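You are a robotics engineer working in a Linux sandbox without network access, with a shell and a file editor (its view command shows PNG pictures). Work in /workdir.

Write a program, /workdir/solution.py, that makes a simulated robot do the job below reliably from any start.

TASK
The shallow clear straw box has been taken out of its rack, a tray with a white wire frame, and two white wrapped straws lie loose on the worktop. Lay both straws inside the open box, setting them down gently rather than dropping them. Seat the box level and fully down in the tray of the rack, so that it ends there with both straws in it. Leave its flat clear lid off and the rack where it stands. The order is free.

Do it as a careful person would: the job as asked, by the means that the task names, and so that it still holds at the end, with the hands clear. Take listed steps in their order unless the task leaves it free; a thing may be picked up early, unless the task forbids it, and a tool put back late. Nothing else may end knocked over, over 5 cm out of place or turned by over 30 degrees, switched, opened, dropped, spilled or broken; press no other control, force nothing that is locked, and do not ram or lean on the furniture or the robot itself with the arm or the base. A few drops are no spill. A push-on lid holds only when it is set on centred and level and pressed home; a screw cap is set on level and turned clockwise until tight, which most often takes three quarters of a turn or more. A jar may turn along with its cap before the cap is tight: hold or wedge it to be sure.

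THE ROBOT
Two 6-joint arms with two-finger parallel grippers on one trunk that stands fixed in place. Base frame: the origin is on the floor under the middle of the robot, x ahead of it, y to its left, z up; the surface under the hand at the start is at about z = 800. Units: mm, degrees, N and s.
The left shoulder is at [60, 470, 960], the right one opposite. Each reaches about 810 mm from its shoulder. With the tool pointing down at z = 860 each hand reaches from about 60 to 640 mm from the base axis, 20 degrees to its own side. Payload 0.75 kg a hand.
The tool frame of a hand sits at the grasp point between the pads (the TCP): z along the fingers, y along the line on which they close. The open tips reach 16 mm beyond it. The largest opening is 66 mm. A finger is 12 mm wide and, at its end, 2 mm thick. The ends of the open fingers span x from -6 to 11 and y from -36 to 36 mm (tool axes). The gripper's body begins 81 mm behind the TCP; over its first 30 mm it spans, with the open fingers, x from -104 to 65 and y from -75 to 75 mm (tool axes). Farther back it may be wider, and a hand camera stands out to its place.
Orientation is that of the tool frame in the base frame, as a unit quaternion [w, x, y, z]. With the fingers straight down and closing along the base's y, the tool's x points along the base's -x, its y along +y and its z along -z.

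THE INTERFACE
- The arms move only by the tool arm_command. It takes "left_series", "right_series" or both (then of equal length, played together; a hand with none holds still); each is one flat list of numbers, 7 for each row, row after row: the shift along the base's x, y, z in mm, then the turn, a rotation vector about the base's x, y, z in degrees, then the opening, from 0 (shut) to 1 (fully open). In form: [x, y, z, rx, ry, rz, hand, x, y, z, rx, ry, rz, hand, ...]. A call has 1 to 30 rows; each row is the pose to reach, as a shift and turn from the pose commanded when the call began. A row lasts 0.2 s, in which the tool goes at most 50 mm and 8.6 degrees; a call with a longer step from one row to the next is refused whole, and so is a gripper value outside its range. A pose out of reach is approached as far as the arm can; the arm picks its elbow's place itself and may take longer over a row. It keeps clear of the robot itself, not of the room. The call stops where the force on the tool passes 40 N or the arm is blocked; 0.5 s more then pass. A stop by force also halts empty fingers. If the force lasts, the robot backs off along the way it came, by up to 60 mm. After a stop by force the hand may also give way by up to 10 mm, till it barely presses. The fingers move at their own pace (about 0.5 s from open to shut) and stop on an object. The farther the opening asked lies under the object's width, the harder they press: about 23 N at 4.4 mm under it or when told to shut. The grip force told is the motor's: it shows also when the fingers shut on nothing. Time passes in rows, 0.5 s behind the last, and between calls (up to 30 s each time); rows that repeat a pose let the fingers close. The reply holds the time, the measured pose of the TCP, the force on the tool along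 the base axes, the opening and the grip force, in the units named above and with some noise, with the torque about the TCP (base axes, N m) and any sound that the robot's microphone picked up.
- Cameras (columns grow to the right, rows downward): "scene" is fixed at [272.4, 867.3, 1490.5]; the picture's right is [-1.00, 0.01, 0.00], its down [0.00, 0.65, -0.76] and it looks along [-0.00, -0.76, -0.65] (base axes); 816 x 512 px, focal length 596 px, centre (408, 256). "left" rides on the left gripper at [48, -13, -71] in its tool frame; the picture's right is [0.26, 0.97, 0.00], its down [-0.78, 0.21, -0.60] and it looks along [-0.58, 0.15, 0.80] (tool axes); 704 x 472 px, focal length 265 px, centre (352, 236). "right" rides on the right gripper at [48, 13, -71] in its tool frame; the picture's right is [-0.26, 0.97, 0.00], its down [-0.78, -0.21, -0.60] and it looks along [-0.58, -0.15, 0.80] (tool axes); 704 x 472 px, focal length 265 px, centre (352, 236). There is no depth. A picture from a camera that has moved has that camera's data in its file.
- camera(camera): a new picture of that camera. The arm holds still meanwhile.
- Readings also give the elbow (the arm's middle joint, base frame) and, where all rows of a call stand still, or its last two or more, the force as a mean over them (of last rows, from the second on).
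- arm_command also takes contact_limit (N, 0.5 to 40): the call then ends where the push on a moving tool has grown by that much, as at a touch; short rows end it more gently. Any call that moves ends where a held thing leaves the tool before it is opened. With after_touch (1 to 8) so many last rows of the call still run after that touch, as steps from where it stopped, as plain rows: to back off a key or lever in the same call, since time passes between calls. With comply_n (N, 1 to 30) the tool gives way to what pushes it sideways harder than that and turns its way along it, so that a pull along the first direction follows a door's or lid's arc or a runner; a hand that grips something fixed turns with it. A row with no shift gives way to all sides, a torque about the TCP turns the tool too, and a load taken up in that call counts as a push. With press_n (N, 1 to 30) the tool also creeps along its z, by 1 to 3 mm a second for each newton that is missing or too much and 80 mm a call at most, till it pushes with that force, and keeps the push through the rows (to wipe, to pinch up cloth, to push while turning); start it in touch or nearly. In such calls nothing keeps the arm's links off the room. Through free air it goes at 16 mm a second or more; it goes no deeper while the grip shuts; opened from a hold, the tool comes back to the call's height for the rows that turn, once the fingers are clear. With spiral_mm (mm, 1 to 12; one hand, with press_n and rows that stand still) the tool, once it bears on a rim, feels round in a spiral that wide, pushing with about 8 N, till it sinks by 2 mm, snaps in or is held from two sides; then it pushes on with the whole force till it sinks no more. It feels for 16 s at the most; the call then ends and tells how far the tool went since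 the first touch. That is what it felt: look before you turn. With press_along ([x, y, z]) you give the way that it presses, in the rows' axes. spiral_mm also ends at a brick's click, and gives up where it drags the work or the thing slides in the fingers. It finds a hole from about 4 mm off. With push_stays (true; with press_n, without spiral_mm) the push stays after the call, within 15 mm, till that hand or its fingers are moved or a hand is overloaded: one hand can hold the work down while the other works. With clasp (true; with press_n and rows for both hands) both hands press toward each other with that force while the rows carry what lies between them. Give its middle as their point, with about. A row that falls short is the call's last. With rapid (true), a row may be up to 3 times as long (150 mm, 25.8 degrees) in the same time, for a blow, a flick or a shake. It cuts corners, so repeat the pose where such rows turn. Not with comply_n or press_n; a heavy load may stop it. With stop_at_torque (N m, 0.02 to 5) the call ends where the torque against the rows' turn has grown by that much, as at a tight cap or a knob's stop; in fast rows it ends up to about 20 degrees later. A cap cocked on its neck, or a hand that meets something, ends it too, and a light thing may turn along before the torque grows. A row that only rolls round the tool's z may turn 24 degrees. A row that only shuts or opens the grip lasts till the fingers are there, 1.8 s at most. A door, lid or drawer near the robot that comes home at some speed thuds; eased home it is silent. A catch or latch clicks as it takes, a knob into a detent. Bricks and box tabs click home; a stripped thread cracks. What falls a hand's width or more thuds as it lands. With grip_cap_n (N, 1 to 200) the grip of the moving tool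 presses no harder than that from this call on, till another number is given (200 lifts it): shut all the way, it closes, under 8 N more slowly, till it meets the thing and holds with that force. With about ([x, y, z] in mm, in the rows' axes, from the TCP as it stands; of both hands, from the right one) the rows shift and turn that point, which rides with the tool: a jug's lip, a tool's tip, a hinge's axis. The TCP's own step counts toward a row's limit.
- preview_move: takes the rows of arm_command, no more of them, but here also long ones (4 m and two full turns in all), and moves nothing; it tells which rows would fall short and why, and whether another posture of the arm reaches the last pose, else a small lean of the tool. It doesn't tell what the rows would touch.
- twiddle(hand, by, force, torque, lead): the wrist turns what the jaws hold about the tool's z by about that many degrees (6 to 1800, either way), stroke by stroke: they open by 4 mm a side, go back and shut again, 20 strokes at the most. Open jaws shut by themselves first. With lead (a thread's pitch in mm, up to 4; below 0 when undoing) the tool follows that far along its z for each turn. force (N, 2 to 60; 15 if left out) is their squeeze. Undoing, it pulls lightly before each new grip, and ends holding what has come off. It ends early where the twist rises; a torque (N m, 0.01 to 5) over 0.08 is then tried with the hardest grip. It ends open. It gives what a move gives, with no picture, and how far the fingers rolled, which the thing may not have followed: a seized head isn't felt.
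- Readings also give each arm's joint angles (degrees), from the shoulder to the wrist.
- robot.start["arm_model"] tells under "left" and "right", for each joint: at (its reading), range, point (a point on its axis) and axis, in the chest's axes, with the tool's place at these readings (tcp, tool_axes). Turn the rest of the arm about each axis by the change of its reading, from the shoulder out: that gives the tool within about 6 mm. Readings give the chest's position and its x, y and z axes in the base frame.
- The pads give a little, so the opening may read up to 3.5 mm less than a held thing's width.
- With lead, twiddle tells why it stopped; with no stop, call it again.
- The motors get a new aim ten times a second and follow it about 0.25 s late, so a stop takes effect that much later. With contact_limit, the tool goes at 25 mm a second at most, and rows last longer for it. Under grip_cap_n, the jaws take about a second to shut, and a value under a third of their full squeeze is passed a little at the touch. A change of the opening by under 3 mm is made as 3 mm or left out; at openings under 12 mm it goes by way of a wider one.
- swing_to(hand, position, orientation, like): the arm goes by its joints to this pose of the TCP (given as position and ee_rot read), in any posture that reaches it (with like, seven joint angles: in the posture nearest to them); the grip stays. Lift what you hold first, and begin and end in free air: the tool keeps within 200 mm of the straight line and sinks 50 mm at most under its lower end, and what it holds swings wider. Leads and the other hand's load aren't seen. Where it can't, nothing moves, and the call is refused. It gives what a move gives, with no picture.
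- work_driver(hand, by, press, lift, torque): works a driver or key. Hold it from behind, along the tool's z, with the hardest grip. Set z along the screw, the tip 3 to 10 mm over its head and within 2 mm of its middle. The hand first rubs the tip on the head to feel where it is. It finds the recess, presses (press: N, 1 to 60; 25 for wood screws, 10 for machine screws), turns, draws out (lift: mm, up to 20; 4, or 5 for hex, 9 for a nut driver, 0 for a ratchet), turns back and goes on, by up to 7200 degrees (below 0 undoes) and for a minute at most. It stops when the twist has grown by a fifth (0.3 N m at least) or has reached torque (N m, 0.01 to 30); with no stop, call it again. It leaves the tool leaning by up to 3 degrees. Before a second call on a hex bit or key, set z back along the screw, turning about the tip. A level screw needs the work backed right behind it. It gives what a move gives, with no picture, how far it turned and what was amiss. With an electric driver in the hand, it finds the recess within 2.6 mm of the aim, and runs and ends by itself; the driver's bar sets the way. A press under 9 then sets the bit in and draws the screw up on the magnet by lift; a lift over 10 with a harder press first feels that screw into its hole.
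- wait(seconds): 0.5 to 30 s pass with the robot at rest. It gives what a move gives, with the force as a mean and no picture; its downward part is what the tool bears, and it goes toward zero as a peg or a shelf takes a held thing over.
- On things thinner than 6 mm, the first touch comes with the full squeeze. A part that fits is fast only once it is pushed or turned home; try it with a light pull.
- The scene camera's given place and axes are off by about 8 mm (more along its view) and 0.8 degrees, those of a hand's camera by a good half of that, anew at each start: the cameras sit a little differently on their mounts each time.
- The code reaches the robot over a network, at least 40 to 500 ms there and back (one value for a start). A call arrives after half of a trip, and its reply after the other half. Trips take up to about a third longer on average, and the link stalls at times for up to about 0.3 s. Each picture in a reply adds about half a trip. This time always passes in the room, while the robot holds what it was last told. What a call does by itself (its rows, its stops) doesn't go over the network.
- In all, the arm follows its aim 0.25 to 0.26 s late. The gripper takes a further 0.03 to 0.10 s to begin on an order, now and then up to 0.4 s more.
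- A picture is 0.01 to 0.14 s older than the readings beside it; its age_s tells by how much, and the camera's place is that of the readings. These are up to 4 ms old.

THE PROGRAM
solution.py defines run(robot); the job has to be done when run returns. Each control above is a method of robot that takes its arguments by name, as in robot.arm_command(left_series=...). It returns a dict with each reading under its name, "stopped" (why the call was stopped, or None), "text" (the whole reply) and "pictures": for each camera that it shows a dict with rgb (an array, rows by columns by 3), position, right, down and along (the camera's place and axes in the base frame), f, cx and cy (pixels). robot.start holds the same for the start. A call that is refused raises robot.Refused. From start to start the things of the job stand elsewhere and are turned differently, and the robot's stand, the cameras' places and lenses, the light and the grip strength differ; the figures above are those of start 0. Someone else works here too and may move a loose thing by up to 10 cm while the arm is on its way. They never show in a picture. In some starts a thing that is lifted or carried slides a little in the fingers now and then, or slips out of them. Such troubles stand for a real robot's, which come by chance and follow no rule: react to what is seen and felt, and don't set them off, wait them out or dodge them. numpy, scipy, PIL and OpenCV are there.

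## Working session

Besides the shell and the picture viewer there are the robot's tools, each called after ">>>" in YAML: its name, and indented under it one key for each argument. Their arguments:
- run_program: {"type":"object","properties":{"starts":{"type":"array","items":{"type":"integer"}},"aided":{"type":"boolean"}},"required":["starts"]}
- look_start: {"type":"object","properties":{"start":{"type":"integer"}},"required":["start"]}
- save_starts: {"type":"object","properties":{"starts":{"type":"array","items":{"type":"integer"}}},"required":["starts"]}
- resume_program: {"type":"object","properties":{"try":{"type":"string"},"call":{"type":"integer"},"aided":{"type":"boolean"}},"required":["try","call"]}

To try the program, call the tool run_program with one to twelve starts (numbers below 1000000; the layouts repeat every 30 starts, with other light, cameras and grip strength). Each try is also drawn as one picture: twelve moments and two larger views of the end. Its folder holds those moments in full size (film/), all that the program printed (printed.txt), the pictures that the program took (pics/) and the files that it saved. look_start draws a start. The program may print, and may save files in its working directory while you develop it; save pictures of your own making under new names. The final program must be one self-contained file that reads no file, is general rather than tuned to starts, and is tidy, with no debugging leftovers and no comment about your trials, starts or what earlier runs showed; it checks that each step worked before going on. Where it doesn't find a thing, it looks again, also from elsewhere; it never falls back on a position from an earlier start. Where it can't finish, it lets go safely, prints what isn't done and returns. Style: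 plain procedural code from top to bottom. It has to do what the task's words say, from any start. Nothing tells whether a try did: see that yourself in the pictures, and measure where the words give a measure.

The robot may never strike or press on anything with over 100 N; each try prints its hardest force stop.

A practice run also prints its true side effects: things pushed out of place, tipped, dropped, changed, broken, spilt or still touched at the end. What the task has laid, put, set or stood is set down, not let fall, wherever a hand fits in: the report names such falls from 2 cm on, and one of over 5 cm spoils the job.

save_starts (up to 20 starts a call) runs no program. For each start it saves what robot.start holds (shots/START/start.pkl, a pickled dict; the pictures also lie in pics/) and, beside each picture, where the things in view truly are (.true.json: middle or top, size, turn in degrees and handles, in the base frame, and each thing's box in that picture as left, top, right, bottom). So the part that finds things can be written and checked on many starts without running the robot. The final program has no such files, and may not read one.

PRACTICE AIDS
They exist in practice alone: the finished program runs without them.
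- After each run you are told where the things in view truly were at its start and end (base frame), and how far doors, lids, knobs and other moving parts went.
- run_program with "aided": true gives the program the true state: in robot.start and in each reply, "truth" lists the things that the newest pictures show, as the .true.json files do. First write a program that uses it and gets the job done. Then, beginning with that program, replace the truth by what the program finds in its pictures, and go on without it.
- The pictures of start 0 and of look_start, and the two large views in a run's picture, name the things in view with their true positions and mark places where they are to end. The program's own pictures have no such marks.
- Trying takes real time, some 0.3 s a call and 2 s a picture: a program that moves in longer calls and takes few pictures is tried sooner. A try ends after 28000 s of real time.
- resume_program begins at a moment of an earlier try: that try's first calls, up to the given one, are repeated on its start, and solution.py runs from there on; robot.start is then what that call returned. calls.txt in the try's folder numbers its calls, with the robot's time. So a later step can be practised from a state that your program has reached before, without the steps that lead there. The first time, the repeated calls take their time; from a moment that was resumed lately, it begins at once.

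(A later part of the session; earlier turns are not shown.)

```bash
cd /workdir && wc -l src/*.py dev/hooks.py && cat src/a_head.py
```

```text
  261 src/a_head.py
  436 src/b_vision.py
  211 src/c_plan.py
  191 src/d_move.py
  225 src/e_job.py
   95 dev/hooks.py
 1419 total
"""Lay two straws in the clear box and seat the box in the tray of its rack.

One Kalman filter holds the errors of the cameras and the arms together with the poses of the things.
Edge models of the things, fitted to the pictures, keep it up to date, and each move is planned from it.
Units are mm, degrees and N. A pose is (x, y, z, yaw, pitch, roll). A hand's frame is the tool frame
turned over, so that its z points up when the fingers point down; a thing's frame lies under its middle.
"""
from types import SimpleNamespace

import cv2
import numpy as np
from numpy.linalg import inv, norm
from scipy import ndimage
from scipy.spatial.transform import Rotation

HANDS = ("left", "right")
STRAWS = ("first straw", "second straw")
THINGS = ("rack", "box") + STRAWS

TABLE = 800.0
WORKTOP = np.array([[225.0, -400.0], [570.0, 500.0]])   # the free strip between the front edge and the sink
TRAY_FLOOR, BOX_FLOOR = 4.0, 4.0
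OPEN = 66.0
TIP = 15.7                                              # reach of the fingertips beyond the TCP

SHOULDER = {"left": np.array([60.0, 470.0, 960.0]), "right": np.array([60.0, -470.0, 960.0])}
UPPER_ARM, FOREARM, HAND = 305.9, 300.0, 199.7

# The rack's wires: two posts, the top bar and five pegs, which point to the open side (x).
WIRES = ([((-69, y, 4), (-69, y, 200)) for y in (-15, 85)] + [((-69, -65, 201), (-69, 137, 201))]
         + [((-69, y, 201), (0, y, 202)) for y in (-65, -15, 36, 85, 137)])

# Half width, half length and height of the outline by which a thing is sought.
OUTLINE = {"rack": (77.5, 100.5, 18.0), "box": (58.6, 87.7, 39.1), "straw": (5.6, 78.8, 4.2)}

# Where each part of the filter's state lies. An arm has six joint offsets and a shift of its base;
# its wobble is what these don't explain at the present posture.
PARTS = [("scene", 6)] + [(name, 6) for name in THINGS]
PARTS += [(f"{hand} {part}", size) for hand in HANDS
          for part, size in (("joints", 6), ("base", 3), ("wobble", 6), ("mount", 6))]
ENDS = np.cumsum([size for _, size in PARTS])
AT = {name: slice(end - size, end) for (name, size), end in zip(PARTS, ENDS)}
AT.update({hand: slice(AT[f"{hand} joints"].start, AT[f"{hand} wobble"].stop) for hand in HANDS})
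WOBBLE = np.array([1.0, 1.0, 1.0, 0.15, 0.2, 0.2])


class Setback(Exception):
    """A step did not work out."""


# ---------------------------------------------------------------- geometry

def frame(pose):
    """The 4 x 4 transforms of poses."""
    pose = np.asarray(pose, float)
    angles = np.radians(np.moveaxis(pose[..., 3:], -1, 0))
    (ca, cb, cc), (sa, sb, sc) = np.cos(angles), np.sin(angles)
    T = np.zeros(pose.shape[:-1] + (4, 4))
    T[..., 0, 0], T[..., 0, 1], T[..., 0, 2] = ca * cb, ca * sb * sc - sa * cc, ca * sb * cc + sa * sc
    T[..., 1, 0], T[..., 1, 1], T[..., 1, 2] = sa * cb, sa * sb * sc + ca * cc, sa * sb * cc - ca * sc
    T[..., 2, 0], T[..., 2, 1], T[..., 2, 2] = -sb, cb * sc, cb * cc
    T[..., :3, 3], T[..., 3, 3] = pose[..., :3], 1
    return T


def pose_of(T):
    """The poses of transforms."""
    angles = [np.arctan2(T[..., 1, 0], T[..., 0, 0]), -np.arcsin(np.clip(T[..., 2, 0], -1, 1)),
              np.arctan2(T[..., 2, 1], T[..., 2, 2])]
    return np.concatenate([T[..., :3, 3], np.degrees(np.stack(angles, -1))], -1)


def poses(*columns):
    """Poses from six columns, each a number or an array."""
    return np.stack(np.broadcast_arrays(*columns), -1).astype(float)


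def carry(T, points):
    """Points (n x 3) carried by transforms."""
    return points @ np.swapaxes(T[..., :3, :3], -1, -2) + T[..., None, :3, 3]


def wrap(angle, period=360):
    return (angle + period / 2) % period - period / 2


def corners(low, high):
    return np.array([[x, y, z] for x in (low[0], high[0]) for y in (low[1], high[1]) for z in (low[2], high[2])], float)


def beads(a, b, spacing):
    return np.linspace(a, b, int(norm(np.subtract(b, a)) / spacing) + 2)


def rim_beads(hx, hy, z):
    cut = min(12, hx)
    ends = np.array([(hx, hy - cut, z), (hx - cut, hy, z), (cut - hx, hy, z), (-hx, hy - cut, z)])
    ends = np.vstack([ends, ends * [-1, -1, 1]])
    return np.vstack([beads(a, b, 12)[:-1] for a, b in zip(ends, np.roll(ends, -1, 0))])


def kind(name):
    return name.split()[-1]


FLIP = frame([0, 0, 0, 0, 180, 0])


def links(hand, q):
    """The frames of upper arm, forearm and hand at the joint angles q."""
    q = np.moveaxis(q, -1, 0)
    upper = frame(poses(*SHOULDER[hand], q[0], q[1], 0))
    fore = upper @ frame(poses(0, 0, UPPER_ARM, 0, q[2], 0))
    return upper, fore, fore @ frame(poses(0, 0, FOREARM, q[3], q[4], 0)) @ frame(poses(0, 0, HAND, q[5], 180, 0))


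def joints(hand, T):
    """The joint angles, elbow up, that bring a hand to T. The arm is straight where T is out of reach."""
    x, y, z = np.moveaxis(T[..., :3, 3] + HAND * T[..., :3, 2] - SHOULDER[hand], -1, 0)
    span = np.sqrt(x * x + y * y + z * z)
    rise = np.arccos(np.clip((UPPER_ARM**2 + span**2 - FOREARM**2) / (2 * UPPER_ARM * span), -1, 1))
    bend = np.arccos(np.clip((span**2 - UPPER_ARM**2 - FOREARM**2) / (2 * UPPER_ARM * FOREARM), -1, 1))
    waist, lift, elbow = np.degrees([np.arctan2(y, x), np.arctan2(np.hypot(x, y), z) - rise, bend])
    M = np.swapaxes(frame(poses(0, 0, 0, waist, lift + elbow, 0)), -1, -2) @ T @ FLIP
    wrist = np.degrees([np.arctan2(M[..., 1, 2], M[..., 0, 2]), np.arccos(np.clip(M[..., 2, 2], -1, 1)),
                        np.arctan2(M[..., 2, 1], -M[..., 2, 0])])
    return poses(waist, lift, elbow, *wrist)


def arm_shapes(opening):
    """An arm as rounded boxes: the link (upper arm, forearm, hand), two corners and a radius. The fingertips come last."""
    half = opening / 2
    return [(0, (0, 0, 0), (0, 0, UPPER_ARM), 35), (1, (0, 0, 0), (0, 0, FOREARM), 30),
            (2, (0, 0, 130), (0, 0, 195), 37), (2, (-23, -66, 90), (23, 66, 98), 10),
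            (2, (20, -15, 100), (100, 15, 135), 10), (2, (-56, -18, 70), (-30, 18, 85), 10),
            (2, (-16, half + 8, 32), (18, half + 24, 80), 6), (2, (-16, -half - 24, 32), (18, -half - 8, 80), 6),
            (2, (-12, half, -TIP), (8, half + 7, 25), 0), (2, (-12, -half - 7, -TIP), (8, -half, 25), 0)]


# ---------------------------------------------------------------- the belief

def read_frame(reply, hand):
    """A hand's frame as the motors read it."""
    w, x, y, z = reply[f"{hand}_ee_rot"]
    T = np.eye(4)
    T[:3, :3], T[:3, 3] = Rotation.from_quat([x, y, z, w]).as_matrix(), reply[f"{hand}_position"]
    return T @ FLIP


def given_frame(picture):
    """A camera's frame as its picture gives it."""
    T = np.eye(4)
    T[:3, :3] = Rotation.from_matrix(np.stack([picture[k] for k in ("right", "down", "along")], 1)).as_matrix()
    T[:3, 3] = picture["position"]
    return T


def hand_frame(x, hand, q):
    """Where a hand truly is under the state x, when its joints read q."""
    T = links(hand, q + x[..., AT[f"{hand} joints"]])[2] @ frame(x[..., AT[f"{hand} wobble"]])
    T[..., :3, 3] += x[..., AT[f"{hand} base"]]
    return T


def joints_for(s, hand, pose):
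    """What the joints have to read for a hand to be truly at these poses."""
    T = frame(pose) @ inv(frame(s.x[AT[f"{hand} wobble"]]))
    T[..., :3, 3] -= s.x[AT[f"{hand} base"]]
    return joints(hand, T) - s.x[AT[f"{hand} joints"]]


def place(s, name, x=None):
    """The frame of a hand or a thing. The state of a held thing is its pose in the hand."""
    x = s.x if x is None else x
    if name in HANDS:
        return hand_frame(x, name, s.q[name])
    T = frame(x[..., AT[name]])
    return place(s, s.held[name], x) @ T if name in s.held else T


def camera_frame(s, camera, x):
    if camera == "scene":
        return s.mount[camera] @ frame(x[..., AT["scene"]])
    return place(s, camera, x) @ s.mount[camera] @ frame(x[..., AT[f"{camera} mount"]])


def slopes(function, x):
    """The Jacobian of a function of the state."""
    return (function(x + 1e-3 * np.eye(len(x))) - function(x)).T / 1e-3


def observe(s, misfit, sigma):
    """Take in the knowledge that a function of the state is zero, within sigma."""
    H = slopes(misfit, s.x)
    gain = s.P @ H.T @ inv(H @ s.P @ H.T + np.diag(np.square(sigma)))
    s.x, s.P = s.x - gain @ misfit(s.x), s.P - gain @ H @ s.P


def reset(x, P, part, value, sigma):
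    """A copy of a state and its covariance with one part begun anew."""
    x, P = x.copy(), P.copy()
    x[AT[part]] = value
    P[AT[part]], P[:, AT[part]] = 0, 0
    P[AT[part], AT[part]] = np.diag(np.square(sigma))
    return x, P


def doubt(s, part, sigma):
    s.P[AT[part], AT[part]] += np.diag(np.square(sigma))


def hold(s, name, holder):
    """From now on the thing rides with this hand or with the box; with None it lies by itself."""
    def relative(x):
        return (inv(place(s, holder, x)) if holder else np.eye(4)) @ place(s, name, x)

    pose = pose_of(relative(s.x))
    change = np.eye(len(s.x))
    change[AT[name]] = slopes(lambda x: wrap(pose_of(relative(x)) - pose), s.x)
    s.x[AT[name]], s.P = pose, change @ s.P @ change.T + 1e-6 * np.eye(len(s.x))
    s.held.pop(name, None)
    if holder:
        s.held[name] = holder


def carried(s, name):
    """Whether a thing is in a hand, or lies in a thing that is."""
    return name in HANDS or name in s.held and carried(s, s.held[name])


def within(s, name, outer):
    """A thing's pose in the frame of another."""
    return pose_of(inv(place(s, outer)) @ place(s, name))


def first_belief(robot):
    """All that is known before any picture is looked at."""
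    start = robot.start
    s = SimpleNamespace(robot=robot, reply=start, random=np.random.default_rng(0), x=np.zeros(ENDS[-1]), P=np.eye(ENDS[-1]))
    s.known, s.amiss, s.handled = set(), set(), set()   # things: found, not fitting the pictures, touched
    s.held = {}                                         # the hand or the box that a thing rides with
    s.origin = s.imprint = None                         # where the held thing came from, and how it looked in the hand
    s.tries, s.stopovers = dict.fromkeys(THINGS, 0), 0
    s.q, s.command, s.trim, s.opening = {}, {}, {}, {}
    s.adrift = set()                                    # arms whose commanded pose isn't known exactly
    s.mount = {"scene": given_frame(start["pictures"]["scene"])}
    doubt(s, "scene", [7, 7, 10, 0, 0, 0])
    s.P[3:6, 3:6] *= 0.5**2
    for hand in HANDS:
        T = read_frame(start, hand)
        s.q[hand] = s.command[hand] = joints(hand, T)
        s.trim[hand], s.opening[hand] = np.zeros((2, 6)), OPEN
        s.mount[hand] = inv(T) @ given_frame(start["pictures"][hand])
        for part, sigma in (("joints", [1.5, 0.7, 0.7, 4, 2, 4]), ("base", [6, 6, 3]), ("wobble", WOBBLE),
                            ("mount", [3, 3, 6, 0.3, 0.3, 0.3])):
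            s.x, s.P = reset(s.x, s.P, f"{hand} {part}", 0, sigma)
        observe(s, lambda x: place(s, hand, x)[..., :3, 3] - T[:3, 3], [4, 4, 2])
    s.first_P = s.P.copy()
    return s
```

```bash
cd /workdir && cat src/b_vision.py
```

```text
# ---------------------------------------------------------------- edge models

def line(a, b, pieces, ridge=False, bulge=0.0, other=0.5, slop=0.4, chance=0.8, foot=(0, 0, 0)):
    """A straight edge as rows of: start, end, the step down to the foot that forms the outline on the
    camera's side, whether it is a thin bright ridge or a step, how far the outline bulges beyond the line,
    the weight of the unusual contrast, the slop in mm and the chance that a piece shows."""
    p = np.linspace(a, b, pieces + 1)
    return [np.r_[p[i], p[i + 1], foot, ridge, bulge, other, slop, chance] for i in range(pieces)]


def ring(hx, hy, radius, z, pieces, foot=(0, 0), **look):
    """A level rectangle with round corners; pieces counts long sides, short sides and corners."""
    rows = []
    for k in range(4):
        R = frame([0, 0, 0, 90 * k, 0, 0])[:3, :3]
        u, v = (hy, hx) if k % 2 else (hx, hy)
        rows += line(R @ [u, radius - v, z], R @ [u, v - radius, z], pieces[k % 2], foot=R @ [foot[0], 0, foot[1]], **look)
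        rows += line(R @ [u - 0.09 * radius, v - 0.515 * radius, z], R @ [u - 0.515 * radius, v - 0.09 * radius, z],
                     pieces[2], foot=R @ [0.7 * foot[0], 0.7 * foot[0], foot[1]], **look)
    return rows


def rod(a, b, pieces, radius):
    look = dict(bulge=radius, other=0.7, slop=0.3, chance=0.65)
    return line(a, b, pieces, **look) + line(b, a, pieces, **look)


def edge_models():
    box = ring(58.6, 87.7, 11.2, 39.1, (6, 4, 1), ridge=True, other=0.4, slop=0.35, chance=0.7)
    box += ring(60, 89, 12.2, 39.5, (4, 3, 0), foot=(-0.4, -35.7), other=0.6, slop=1.0, chance=0.5)
    box += ring(54.2, 83.3, 12, 4.0, (4, 3, 0), ridge=True, other=0.2, slop=0.7, chance=0.35)
    rack = ring(77, 100, 23.2, 18.7, (6, 4, 1), foot=(-5.4, -15.7), bulge=1.2, other=0.6)
    rack += rod((-69, -15, 30), (-69, -15, 190), 3, 3) + rod((-69, 85, 30), (-69, 85, 190), 3, 3)
    rack += rod((-69, -48, 200.6), (-69, 118, 200.6), 4, 3.7)
    for y, radius in ((-64.3, 3.7), (-15, 3.2), (36, 3.2), (85, 3.2), (137, 3.7)):
        rack += rod((-50, y, 200), (-13, y, 202.7), 1, radius)
    straw, fingers = [], []
    for side in (1, -1):
        look = dict(bulge=2.1, other=0.4, chance=0.9)
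        straw += line((3.5 * side, -73.7 * side, 4.2), (3.5 * side, 73.7 * side, 4.2), 4, slop=0.6, **look)
        straw += line((4 * side, 76.7 * side, 4.2), (-4 * side, 76.7 * side, 4.2), 1, **look)
        for x, y in ((3.5, 57.5), (-3.5, 69.5)):        # a dark band lies near one of the ends
            straw += line((x * side, y * side, 6), (-x * side, y * side, 6), 1, other=0.1, slop=0.6, chance=0.4)
        for a, b, pieces in (((-14.5, 47.46, 14), (-8.27, 35.97, -15), 5), ((-6.5, 33, -15.65), (0.9, 33, -15.65), 2),
                             ((1.9, 33.2, -15), (19.17, 37.75, 35), 6)):
            ends = np.array([a, b]) * [1, side, 1]
            fingers += line(*ends[::side], pieces, other=0.15, slop=0.08)
    return {"box": np.array(box), "rack": np.array(rack), "straw": np.array(straw),
            "left": np.array(fingers), "right": np.array(fingers)}


EDGES = edge_models()
CONVINCING = {"rack": 90, "box": 60, "straw": 22, "fingers": 45}    # log odds that a fit needs to stand alone
STILL_THERE = {"rack": 60, "box": 55, "straw": 28}                  # the same for a known thing that is wholly in view
RIDGE, BULGE, OTHER, SLOP, CHANCE = range(9, 14)


def outline(T, edges, use_foot=None):
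    """The ends of a model's edges in a camera's frame, and which of them lie at the foot."""
    top = edges[:, :6].reshape(-1, 2, 3)
    top, foot = carry(T, top), carry(T, top + edges[:, None, 6:9])
    if use_foot is None:
        use_foot = np.sum(np.cross(top[:, 0], top[:, 1]) * foot[:, 0], 1) > 1e-3
    ends = np.where(use_foot[:, None, None], foot, top)
    outward = np.cross(ends[:, 0], ends[:, 1])
    return ends + (outward * (edges[:, BULGE] / norm(outward, axis=1))[:, None])[:, None], use_foot


# ---------------------------------------------------------------- fitting a model to a picture

def pixels(view, points):
    return view.centre + view.f * points[..., :2] / np.maximum(points[..., 2:], 3)


def make_view(s, camera, picture):
    """A grey picture in which the robot is blanked out."""
    grey = picture["rgb"].astype(np.float32) @ np.float32([0.33, 0.42, 0.25])
    view = SimpleNamespace(camera=camera, f=picture["f"], centre=np.array([picture["cx"], picture["cy"]]) - 0.5, whole=grey)
    view.grain = 5 * np.percentile(np.abs(np.diff(cv2.GaussianBlur(grey, (0, 0), 0.9), axis=0)), 35)
    to_camera = inv(camera_frame(s, camera, s.x))
    hidden = np.zeros(grey.shape, np.uint8)
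    for hand in HANDS:
        opening = s.reply[f"{hand}_opening"]
        frames = links(hand, joints(hand, place(s, hand)))
        if hand == camera:
            finger = ([(-8.3, 3, -TIP), (2, 0, -TIP), (-8.3, 0, -TIP), (26, 6, 55), (-20, 24, 40), (26, 60, 55)],
                      [(-24, 6, 35), (-25, 40, 35), (20, 6, 55), (-20, 6, 58), (-25, 52, 58), (-15, 8, 18), (-15, 20, 18)])
            bodies = [(2, (np.array(part) + [0, opening / 2, 0]) * [1, side, 1]) for part in finger for side in (1, -1)]
        else:
            bodies = [(link, corners(np.subtract(low, radius), np.add(high, radius)))
                      for link, low, high, radius in arm_shapes(opening)]
        for link, points in bodies:
            points = carry(to_camera @ frames[link], points)
            if points[:, 2].max() > 3:
                cv2.fillConvexPoly(hidden, cv2.convexHull(pixels(view, points).astype(np.int32)), 1)
    view.grey = np.where(cv2.dilate(hidden, np.ones((5, 5), np.uint8)), np.float32("nan"), grey)
    return view


def taken_by_others(s, view, name, x):
    """A mask of what the other things account for in a view: their edges, and the whole of a straw."""
    taken = np.zeros_like(view.grey)
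    if name in HANDS or name in STRAWS and s.held.get(name) in HANDS:
        return taken
    to_camera = inv(camera_frame(s, view.camera, x))
    for other in s.known - s.amiss - {name}:
        T, edges = to_camera @ place(s, other, x), EDGES[kind(other)]
        ends = np.vstack([outline(T, edges)[0], outline(T, edges, np.zeros(len(edges), bool))[0]])
        ends = np.round(pixels(view, ends[ends[..., 2].min(1) > 15])).astype(np.int32)
        cv2.polylines(taken, list(ends), False, 1, 3)
        if other in STRAWS and len(ends):
            cv2.fillConvexPoly(taken, cv2.convexHull(ends.reshape(-1, 2)), 1)
    return taken


def edge_peaks(view, grey, taken, ends, normal, edges, scale, reach):
    """For each piece of edge: the offsets of likely edges across it, how much each stands out among its
    neighbours, and whether the piece itself is in plain view."""
    step, most, window = 0.5, 10, max(reach, 20)
    offsets = np.arange(-window - 10, window + 10.1, step)
    along = np.linspace(ends[:, 0], ends[:, 1], 25, axis=1)[:, 1::2]
    grid = (along[:, :, None] + normal[:, None, None] * offsets[:, None]).astype(np.float32).reshape(-1, len(offsets), 2)
    profiles, taken = (cv2.remap(image, grid, None, cv2.INTER_LINEAR, borderValue=np.nan).reshape(len(ends), 12, -1).mean(1)
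                       for image in (grey, taken))
    rises = ndimage.gaussian_filter1d(profiles, 0.9 / step, order=1, axis=1, truncate=3) * 2.3 / step
    noise = view.grain / np.sqrt(np.clip(norm(ends[:, 1] - ends[:, 0], axis=1) / 3, 1, 12)) + 0.25
    found, gain, seen = np.zeros((len(ends), most)), np.zeros((len(ends), most)), np.zeros(len(ends), bool)
    for i, (rise, edge) in enumerate(zip(rises, edges)):
        if edge[RIDGE]:
            half = np.clip(scale[i], 1.1, 6)
            up, down = np.interp(offsets - half, offsets, rise), -np.interp(offsets + half, offsets, rise)
            strength = np.maximum(up + down, -edge[OTHER] * (up + down)) / 2 - 0.15 * np.abs(up - down)
        else:
            strength = np.maximum(rise, -edge[OTHER] * rise)
        plain = np.isfinite(strength) & (np.abs(offsets) <= window) & (taken[i] < 0.7)
        seen[i] = plain[np.abs(offsets) <= 1].all()
        r = np.where(plain, strength / noise[i], np.inf)
        k = 1 + np.flatnonzero((r[1:-1] > r[:-2]) & (r[1:-1] >= r[2:]) & plain[1:-1] & (r[1:-1] > 1))
        rivals = np.sum(np.minimum(r[k] / r[k, None], 1)**3, 1) - 1
        rarity = 1 / (0.2 / r[k]**2 + 0.004 + rivals / max(plain.sum() * step, 20))
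        best = np.argsort(-rarity * (np.abs(offsets[k]) <= reach))[:most]
        k = k[best]
        found[i, :len(k)] = offsets[k] + step / 2 * (r[k - 1] - r[k + 1]) / (r[k - 1] - 2 * r[k] + r[k + 1])
        gain[i, :len(k)] = rarity[best] * edge[CHANCE] / (1 - edge[CHANCE])
    return found, gain, seen


def pair_up(J, found, gain, mean, cov, sigma, beam):
    """Beam search for the likeliest choice of one peak, or none, for each piece of edge."""
    mean, cov, score, picks = mean[None], cov[None], np.zeros(1), np.full((1, len(J)), -1)
    for i in np.argsort(-np.log1p(gain.max(1)) * np.random.default_rng(beam).uniform(0.3, 1, len(J))):
        lever = cov @ J[i]
        variance = lever @ J[i] + sigma[i]**2
        miss = found[i] - (mean @ J[i])[:, None]
        like = gain[i] * np.exp(-0.5 * miss**2 / variance[:, None]) / np.sqrt(2 * np.pi * variance)[:, None]
        like = np.c_[like, np.ones(len(like))]
        settled = (variance < 2 * sigma[i]**2 + 0.5)[:, None]
        like = np.where(settled, (like == like.max(1, keepdims=True)) * like.sum(1, keepdims=True), like)
        total = (score[:, None] + np.log(like + 1e-300)).ravel()
        kept = np.argsort(-total)[:beam]
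        kept = kept[total[kept] > total[kept[0]] - 25]
        parent, peak = np.divmod(kept, like.shape[1])
        peak[peak == found.shape[1]] = -1
        pull = lever[parent] * ((peak >= 0) / variance[parent])[:, None]
        mean, cov = mean[parent] + pull * miss[parent, peak, None], cov[parent] - pull[:, :, None] * lever[parent, None]
        score, picks = total[kept], picks[parent]
        picks[:, i] = peak
    return mean[0], picks[0]


def gaps_in_white(view, T):
    """How many of seven stretches of a straw, at T in the camera's frame, aren't white. One has the dark band."""
    spine = pixels(view, carry(T, np.linspace((0, -70, 5), (0, 70, 5), 77)))
    grey = np.median(cv2.remap(view.grey, np.float32([spine]), None, cv2.INTER_LINEAR, borderValue=np.nan).reshape(7, -1), 1)
    grey = grey[np.isfinite(grey)]
    return np.sum(grey < 0.75 * grey.max(initial=1.65 * np.median(view.whole)))


def fit(s, view, name, x, P, near=False):
    """Fit a thing's edges, or the open fingers', to a view; near says that the guess is right to a few pixels.
    Gives the log odds of the fit, the share of the model in plain view and, if the fit is clear,
    the camera that saw it and the state that follows from it."""
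    def sight(states):
        return inv(camera_frame(s, view.camera, states)) @ place(s, name, states)

    edges, unit = EDGES[kind(name)], np.eye(6)
    grey = 60 * np.log(view.whole + 30) if name in HANDS else view.grey
    root, back = np.linalg.cholesky(P), inv(sight(x))
    basis = root @ np.linalg.svd(slopes(lambda y: pose_of(back @ sight(y)), x) @ root, full_matrices=False)[2].T
    z, info = np.zeros(6), 0 * unit
    for turn in range(4):
        sights = sight(x + np.vstack([z, z + 1e-3 * unit]) @ basis.T)
        ends, use_foot = outline(sights[0], edges)
        uv = pixels(view, ends)
        length = norm(uv[:, 1] - uv[:, 0], axis=1)
        use = (ends[..., 2].min(1) > 15) & (length > 2.5) & np.all(np.abs(uv.mean(1) - view.centre) < view.centre + 10, 1)
        if use.sum() < 4:
            return SimpleNamespace(score=0.0, share=0.0, by=set(), x=x, P=P)
        uv, middle = uv[use], uv[use].mean(1)
        normal = (uv[:, 1] - uv[:, 0])[:, ::-1] * [1, -1] / length[use, None]
        J = np.stack([np.sum((pixels(view, outline(T, edges, use_foot)[0][use]).mean(1) - middle) * normal, 1) / 1e-3
                      for T in sights[1:]], 1)
        cov = inv(unit + (near * J.T @ J / (1.5 * len(J)) if turn == 0 else info / (400 if turn == 1 else 40)))
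        spread = np.sqrt(np.sum(J @ cov * J, 1))
        scale = np.hypot(view.f, np.sum((middle - view.centre) * normal, 1)) / ends[use, :, 2].mean(1)
        if turn < 2:
            taken = taken_by_others(s, view, name, x + basis @ z)
        found, gain, seen = edge_peaks(view, grey, taken, uv, normal, edges[use], scale, int(np.clip(3 * spread.max(), 6, 60)))
        sigma = np.sqrt(0.25**2 + (edges[use, SLOP] * scale * (1 + use_foot[use]))**2 + (0.09 * spread)**2)
        step, picks = pair_up(J, found, gain, -cov @ z, cov, sigma, 600 if turn == 0 else 100)
        offset = found[np.arange(len(J)), picks]
        for _ in range(4):
            weight = (picks >= 0) / (sigma**2 + (offset - J @ step)**2 / 4)
            info = J.T @ (J * weight[:, None])
            step = np.linalg.solve(unit + info, J.T @ (weight * offset) - z)
        z = z + step
    like = np.sum(gain * np.exp(-0.5 * ((found - (J @ step)[:, None]) / sigma[:, None])**2), 1) / (2.5 * sigma)
    score = np.sum(seen * np.log((1 - edges[use, CHANCE]) * (1 + like))) - z @ z / 2 - np.linalg.slogdet(unit + info)[1] / 2
    if name in STRAWS:
        score -= 8 * max(gaps_in_white(view, sight(x + basis @ z)) - 1, 0)
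    if score < 8:
        return SimpleNamespace(score=score, share=seen.sum() / len(edges), by=set(), x=x, P=P)
    return SimpleNamespace(score=score, share=seen.sum() / len(edges), by={view.camera}, x=x + basis @ z,
                           P=P - basis @ (unit - inv(unit + info / 3)) @ basis.T)


# ---------------------------------------------------------------- seeking a thing

def sweep(s, view, name, area):
    """The most promising places (x, y, yaw) of a thing that lies on the worktop, within an area."""
    hx, hy, height = OUTLINE[kind(name)]
    cell = 1.87
    nx, ny = round(hx / cell), round(hy / cell)
    middle = area.mean(0)
    to_camera = inv(camera_frame(s, view.camera, s.x))
    lens = np.array([[view.f, 0, view.centre[0]], [0, view.f, view.centre[1]], [0, 0, 1]])
    blur = np.clip(0.4 * cell * view.f / norm(to_camera @ [*middle, TABLE, 1]), 0.5, 2)
    images = cv2.merge([cv2.GaussianBlur(view.grey, (0, 0), blur), cv2.dilate(taken_by_others(s, view, name, s.x), np.ones((3, 3)))])
    found = []
    for yaw in np.arange(0, 180, 2.5):
        T = frame([*middle, TABLE + height, yaw, 0, 0])
        size = ((np.abs(T[:2, :2].T) @ (area[1] - middle) + [hx, hy]) / cell).astype(int) + 6
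        cells = np.array([[cell, 0, -cell * size[0]], [0, cell, -cell * size[1]], [0, 0, 0], [0, 0, 1]])
        flat, taken = cv2.split(cv2.warpPerspective(images, lens @ (to_camera @ T @ cells)[:3], tuple(2 * size + 1),
                                                    flags=cv2.INTER_LINEAR | cv2.WARP_INVERSE_MAP, borderValue=(np.nan, 0)))
        total = 0
        for axis, half, length in ((1, nx, ny), (0, ny, nx)):
            along = lambda n: (1, n) if axis else (n, 1)
            rise = np.gradient(flat, axis=axis)
            plain = cv2.blur((np.isfinite(rise) & (taken < 0.5)).astype(np.float32), along(5)) > 0.3
            rise = np.abs(cv2.blur(np.nan_to_num(rise), along(min(9, 2 * length - 1))))
            rise /= rise + 2 * cv2.blur(rise, (15, 15)) + 0.2 * view.grain + 0.2
            rise = cv2.dilate(np.where(plain, rise, np.float32(0.2)), np.ones(along(3)))
            side = np.log(cv2.blur(rise, along(2 * int(0.85 * length) + 1)) + 0.05) * np.sqrt(length)
            total = total + np.roll(side, half, axis) + np.roll(side, -half, axis)
        v, u = np.nonzero(total == cv2.dilate(total, np.ones((7, 7))))
        spots = (T @ cells @ [u, v, np.ones(len(u))])[:2].T
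        within = np.all((spots > area[0]) & (spots < area[1]), 1)
        found.append(np.c_[total[v, u], spots, np.full(len(u), yaw)][within])
    found, best = np.vstack(found), []
    while len(found) and len(best) < 6:
        _, x, y, yaw = found[found[:, 0].argmax()]
        best.append((x, y, yaw))
        found = found[(np.hypot(found[:, 1] - x, found[:, 2] - y) > 15) | (np.abs(wrap(found[:, 3] - yaw, 180)) > 10)]
    return best


def support(s, name, spot):
    """The height of what a thing lies on at a spot: the worktop, the tray's floor or the box's."""
    height = TABLE
    for under, floor in (("rack", TRAY_FLOOR), ("box", BOX_FLOOR)):
        if under in s.known and THINGS.index(under) < THINGS.index(name):
            T = place(s, under)
            x, y = (inv(T) @ [*spot[:2], T[2, 3], 1])[:2]
            if np.all(np.abs([x, y]) < OUTLINE[under][:2]):
                height = T[2] @ [x, y, floor, 1]
    return height


def rests(s, name, T):
    """Whether a thing at the frame T is on the worktop, is borne on all sides and cuts into nothing."""
    half = np.array(OUTLINE[kind(name)][:2])
    if np.any(np.abs(np.clip(T[:2, 3], *WORKTOP) - T[:2, 3]) > 20):
        return False
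    feet = carry(T, corners([*(3.5 - half), 0], [*(half - 3.5), 0]))
    points = [[[*foot[:2], support(s, name, foot)] for foot in feet]]
    for under in s.known.intersection(THINGS[:THINGS.index(name)] + STRAWS * (name in STRAWS)) - s.amiss - {name}:
        points.append(carry(place(s, under), rim_beads(*OUTLINE[kind(under)])))
    local = carry(inv(T), np.vstack(points))
    beyond = np.max(np.abs(local[:, :2]) - half, 1)
    bearing = local[(beyond < 6) & (local[:, 2] > -5), :2]
    return not np.any(local[beyond < -2, 2] > 7) and np.all(np.any(bearing < 0, 0) & np.any(bearing > 0, 0))


def fit_all(s, pairs, first):
    """Carry a fit on through pairs of a view and a thing, adding up the scores."""
    for view, name in pairs:
        more = fit(s, view, name, first.x, first.P)
        first = SimpleNamespace(score=first.score + more.score, share=max(first.share, more.share), by=first.by | more.by,
                                x=more.x, P=more.P)
    return first


def pairs_for(s, views, name):
    """Each view with a thing, and with what lies in it."""
    return [(view, part) for view in views for part in THINGS if part == name or part in s.known and s.held.get(part) == name]


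def track(s, views, name):
    """Fit a thing near where it is believed to be. Each pair in turn leads the way, and the best outcome counts."""
    pairs, nothing = pairs_for(s, views, name), SimpleNamespace(score=0.0, share=0.0, by=set(), x=s.x, P=s.P)
    return max((fit_all(s, pairs[k:] + pairs[:k], nothing) for k in range(len(pairs))), key=lambda f: f.score)


def seek(s, views, name):
    """Fits of a thing at its most promising poses: around its place if that isn't in doubt, else anywhere.
    A thing that has been handled may also lean on a rim."""
    area, last = WORKTOP, pose_of(place(s, name))
    if name in s.known - s.amiss:
        area = np.clip(last[:2] + [[-130], [130]], *WORKTOP)
    to_holder = inv(place(s, s.held[name])) if name in s.held else np.eye(4)
    lies = [(0, 0, [30, 30, 0.5, 20, 0.4, 0.4], 0)]     # rise, roll, their uncertainty and a handicap
    if name in s.handled and name == "box":
        lies += [(8, 0, [30, 30, 8, 20, 5, 5], 20)]
    elif name in s.handled and (name in s.amiss or name not in s.known):
        lies += [(rise, roll, [30, 30, 10, 20, 1, 7], 5) for rise, roll in ((22, -17), (22, 17), (35, 0))]
    likenesses = {"rack": poses(0, 0, 0, [0, 180], 0, 0), "box": np.zeros((1, 6)), "straw": poses(0, [0, -19, 19], 0, 0, 0, 0)}
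    fits = []
    for view in views:
        eye = camera_frame(s, view.camera, s.x)[:3, 3]
        guesses = [(*spot, True) for spot in sweep(s, view, name, area)] + [(*last[[0, 1, 3]], False)] * (name in s.handled)
        others = [pair for pair in pairs_for(s, views, name) if not (pair[0] is view and pair[1] == name)]
        for rise, roll, sigma, handicap in lies:
            tried = []
            for x, y, yaw, near in guesses:
                spot = np.array([x, y, TABLE])
                spot += (eye - spot) * (support(s, name, spot) + rise - TABLE) / (eye[2] - TABLE)
                guess = frame([*spot, last[3] + wrap(yaw - last[3], 180), 0, roll])
                for pose in pose_of(to_holder @ guess @ frame(likenesses[kind(name)])):
                    tried.append(fit(s, view, name, *reset(s.x, s.P, name, pose, sigma), near))
                    tried[-1].score -= handicap
            fits += [fit_all(s, others, f) for f in sorted(tried, key=lambda f: -f.score)[:4] if f.by]
    return [f for f in fits if rests(s, name, place(s, name, f.x))]


def register(s, view, names):
    """Fit a hand's picture to things that the scene camera has just seen, beginning with each in turn.
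    The belief about the arm is begun anew if that explains the picture much better."""
    def explain(first_x, first_P):
        best = 20, first_x, first_P
        for k in range(len(names)):
            total, x, P = 0, first_x, first_P
            for name in names[k:] + names[:k]:
                f = fit(s, view, name, x, P)
                if not f.by and total == 0:
                    break
                total, x, P = total + max(f.score, 0), f.x, f.P
            best = max(best, (total, x, P), key=lambda tried: tried[0])
        return best

    hand = view.camera
    x, P = reset(s.x, s.P, hand, 0, np.zeros_like(s.x[AT[hand]]))
    P[AT[hand], AT[hand]] = s.first_P[AT[hand], AT[hand]]
    kept, anew = explain(s.x, s.P), explain(x, P)
    _, s.x, s.P = anew if anew[0] > 1.3 * kept[0] + 25 else kept


def follow(s, views, name, seen):
    """Take in the fit of a known thing, note in seen which cameras saw it, and give the score."""
    f = track(s, views, name)
    seen.pop(name, None)
    s.amiss.discard(name)
    if f.by and f.score > STILL_THERE[kind(name)] * f.share:
        s.x, s.P, seen[name] = f.x, f.P, f.by
    elif f.share > 0.6:
        s.amiss.add(name)
    return f.score


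def update(s, views, names, hunt, thorough):
    """Fit these things to the views, and seek those in hunt afresh; if thorough, also those that are in view
    but fit poorly. Gives the cameras that saw each thing."""
    seen, scores = {}, {}
    for name in names:
        if name in s.known and s.held.get(name, name) in s.known.union(HANDS):
            scores[name] = follow(s, views, name, seen)
    for name in names:
        if (name in hunt or thorough and name in s.amiss) and not carried(s, name):
            f = max(seek(s, views, name), key=lambda f: f.score, default=None)
            if f and f.score > max(CONVINCING[kind(name)], scores.get(name, 0) + 8):
                s.x, s.P, seen[name] = f.x, f.P, f.by
                s.known.add(name)
                s.amiss.discard(name)
                for straw in [straw for straw in names if straw in s.known and s.held.get(straw) == name]:
                    scores[straw] = follow(s, views, straw, seen)
    return seen


def fit_fingers(s, hand, picture):
    """Learn from the open fingers in a hand's picture how the camera sits on the hand."""
    if s.reply[f"{hand}_opening"] > OPEN - 1:
        fingers = fit(s, make_view(s, hand, picture), hand, s.x, s.P)
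        if fingers.score > CONVINCING["fingers"]:
            s.x, s.P = fingers.x, fingers.P


def look(s, hands, hunt=()):
    """Take pictures with the scene camera and those of these hands, and bring the belief up to date.
    Gives the cameras that saw each thing."""
    views = []
    for camera in ("scene", *hands):
        picture = s.robot.camera(camera=camera)["pictures"][camera]
        if camera in HANDS:
            s.q[camera] = joints(camera, given_frame(picture) @ inv(s.mount[camera]))
            fit_fingers(s, camera, picture)
        views.append(make_view(s, camera, picture))
    for name in s.known:
        doubt(s, name, [0.4, 0.4, 0, 0.2, 0, 0])
    seen = update(s, views[:1], [name for name in THINGS if not carried(s, name)], set(hunt) - s.known, False)
    for view in views[1:]:
        register(s, view, list(seen))
    return update(s, views, THINGS, hunt, True)


def imprint(s, hand):
    """The fine detail that a hand's camera sees of the box in its grip and of the straws in that."""
    view = make_view(s, hand, s.robot.camera(camera=hand)["pictures"][hand])
    detail = np.tanh((cv2.GaussianBlur(view.grey, (0, 0), 1.5) - cv2.GaussianBlur(view.grey, (0, 0), 4)) / 2)
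    return np.nan_to_num(detail) * cv2.dilate(taken_by_others(s, view, "rack", s.x), np.ones((15, 15)))


def likeness(a, b):
    """How alike two imprints are, up to 1, allowing for a shift of a few pixels."""
    return cv2.matchTemplate(np.pad(a, 6), b, cv2.TM_CCORR_NORMED).max()
```

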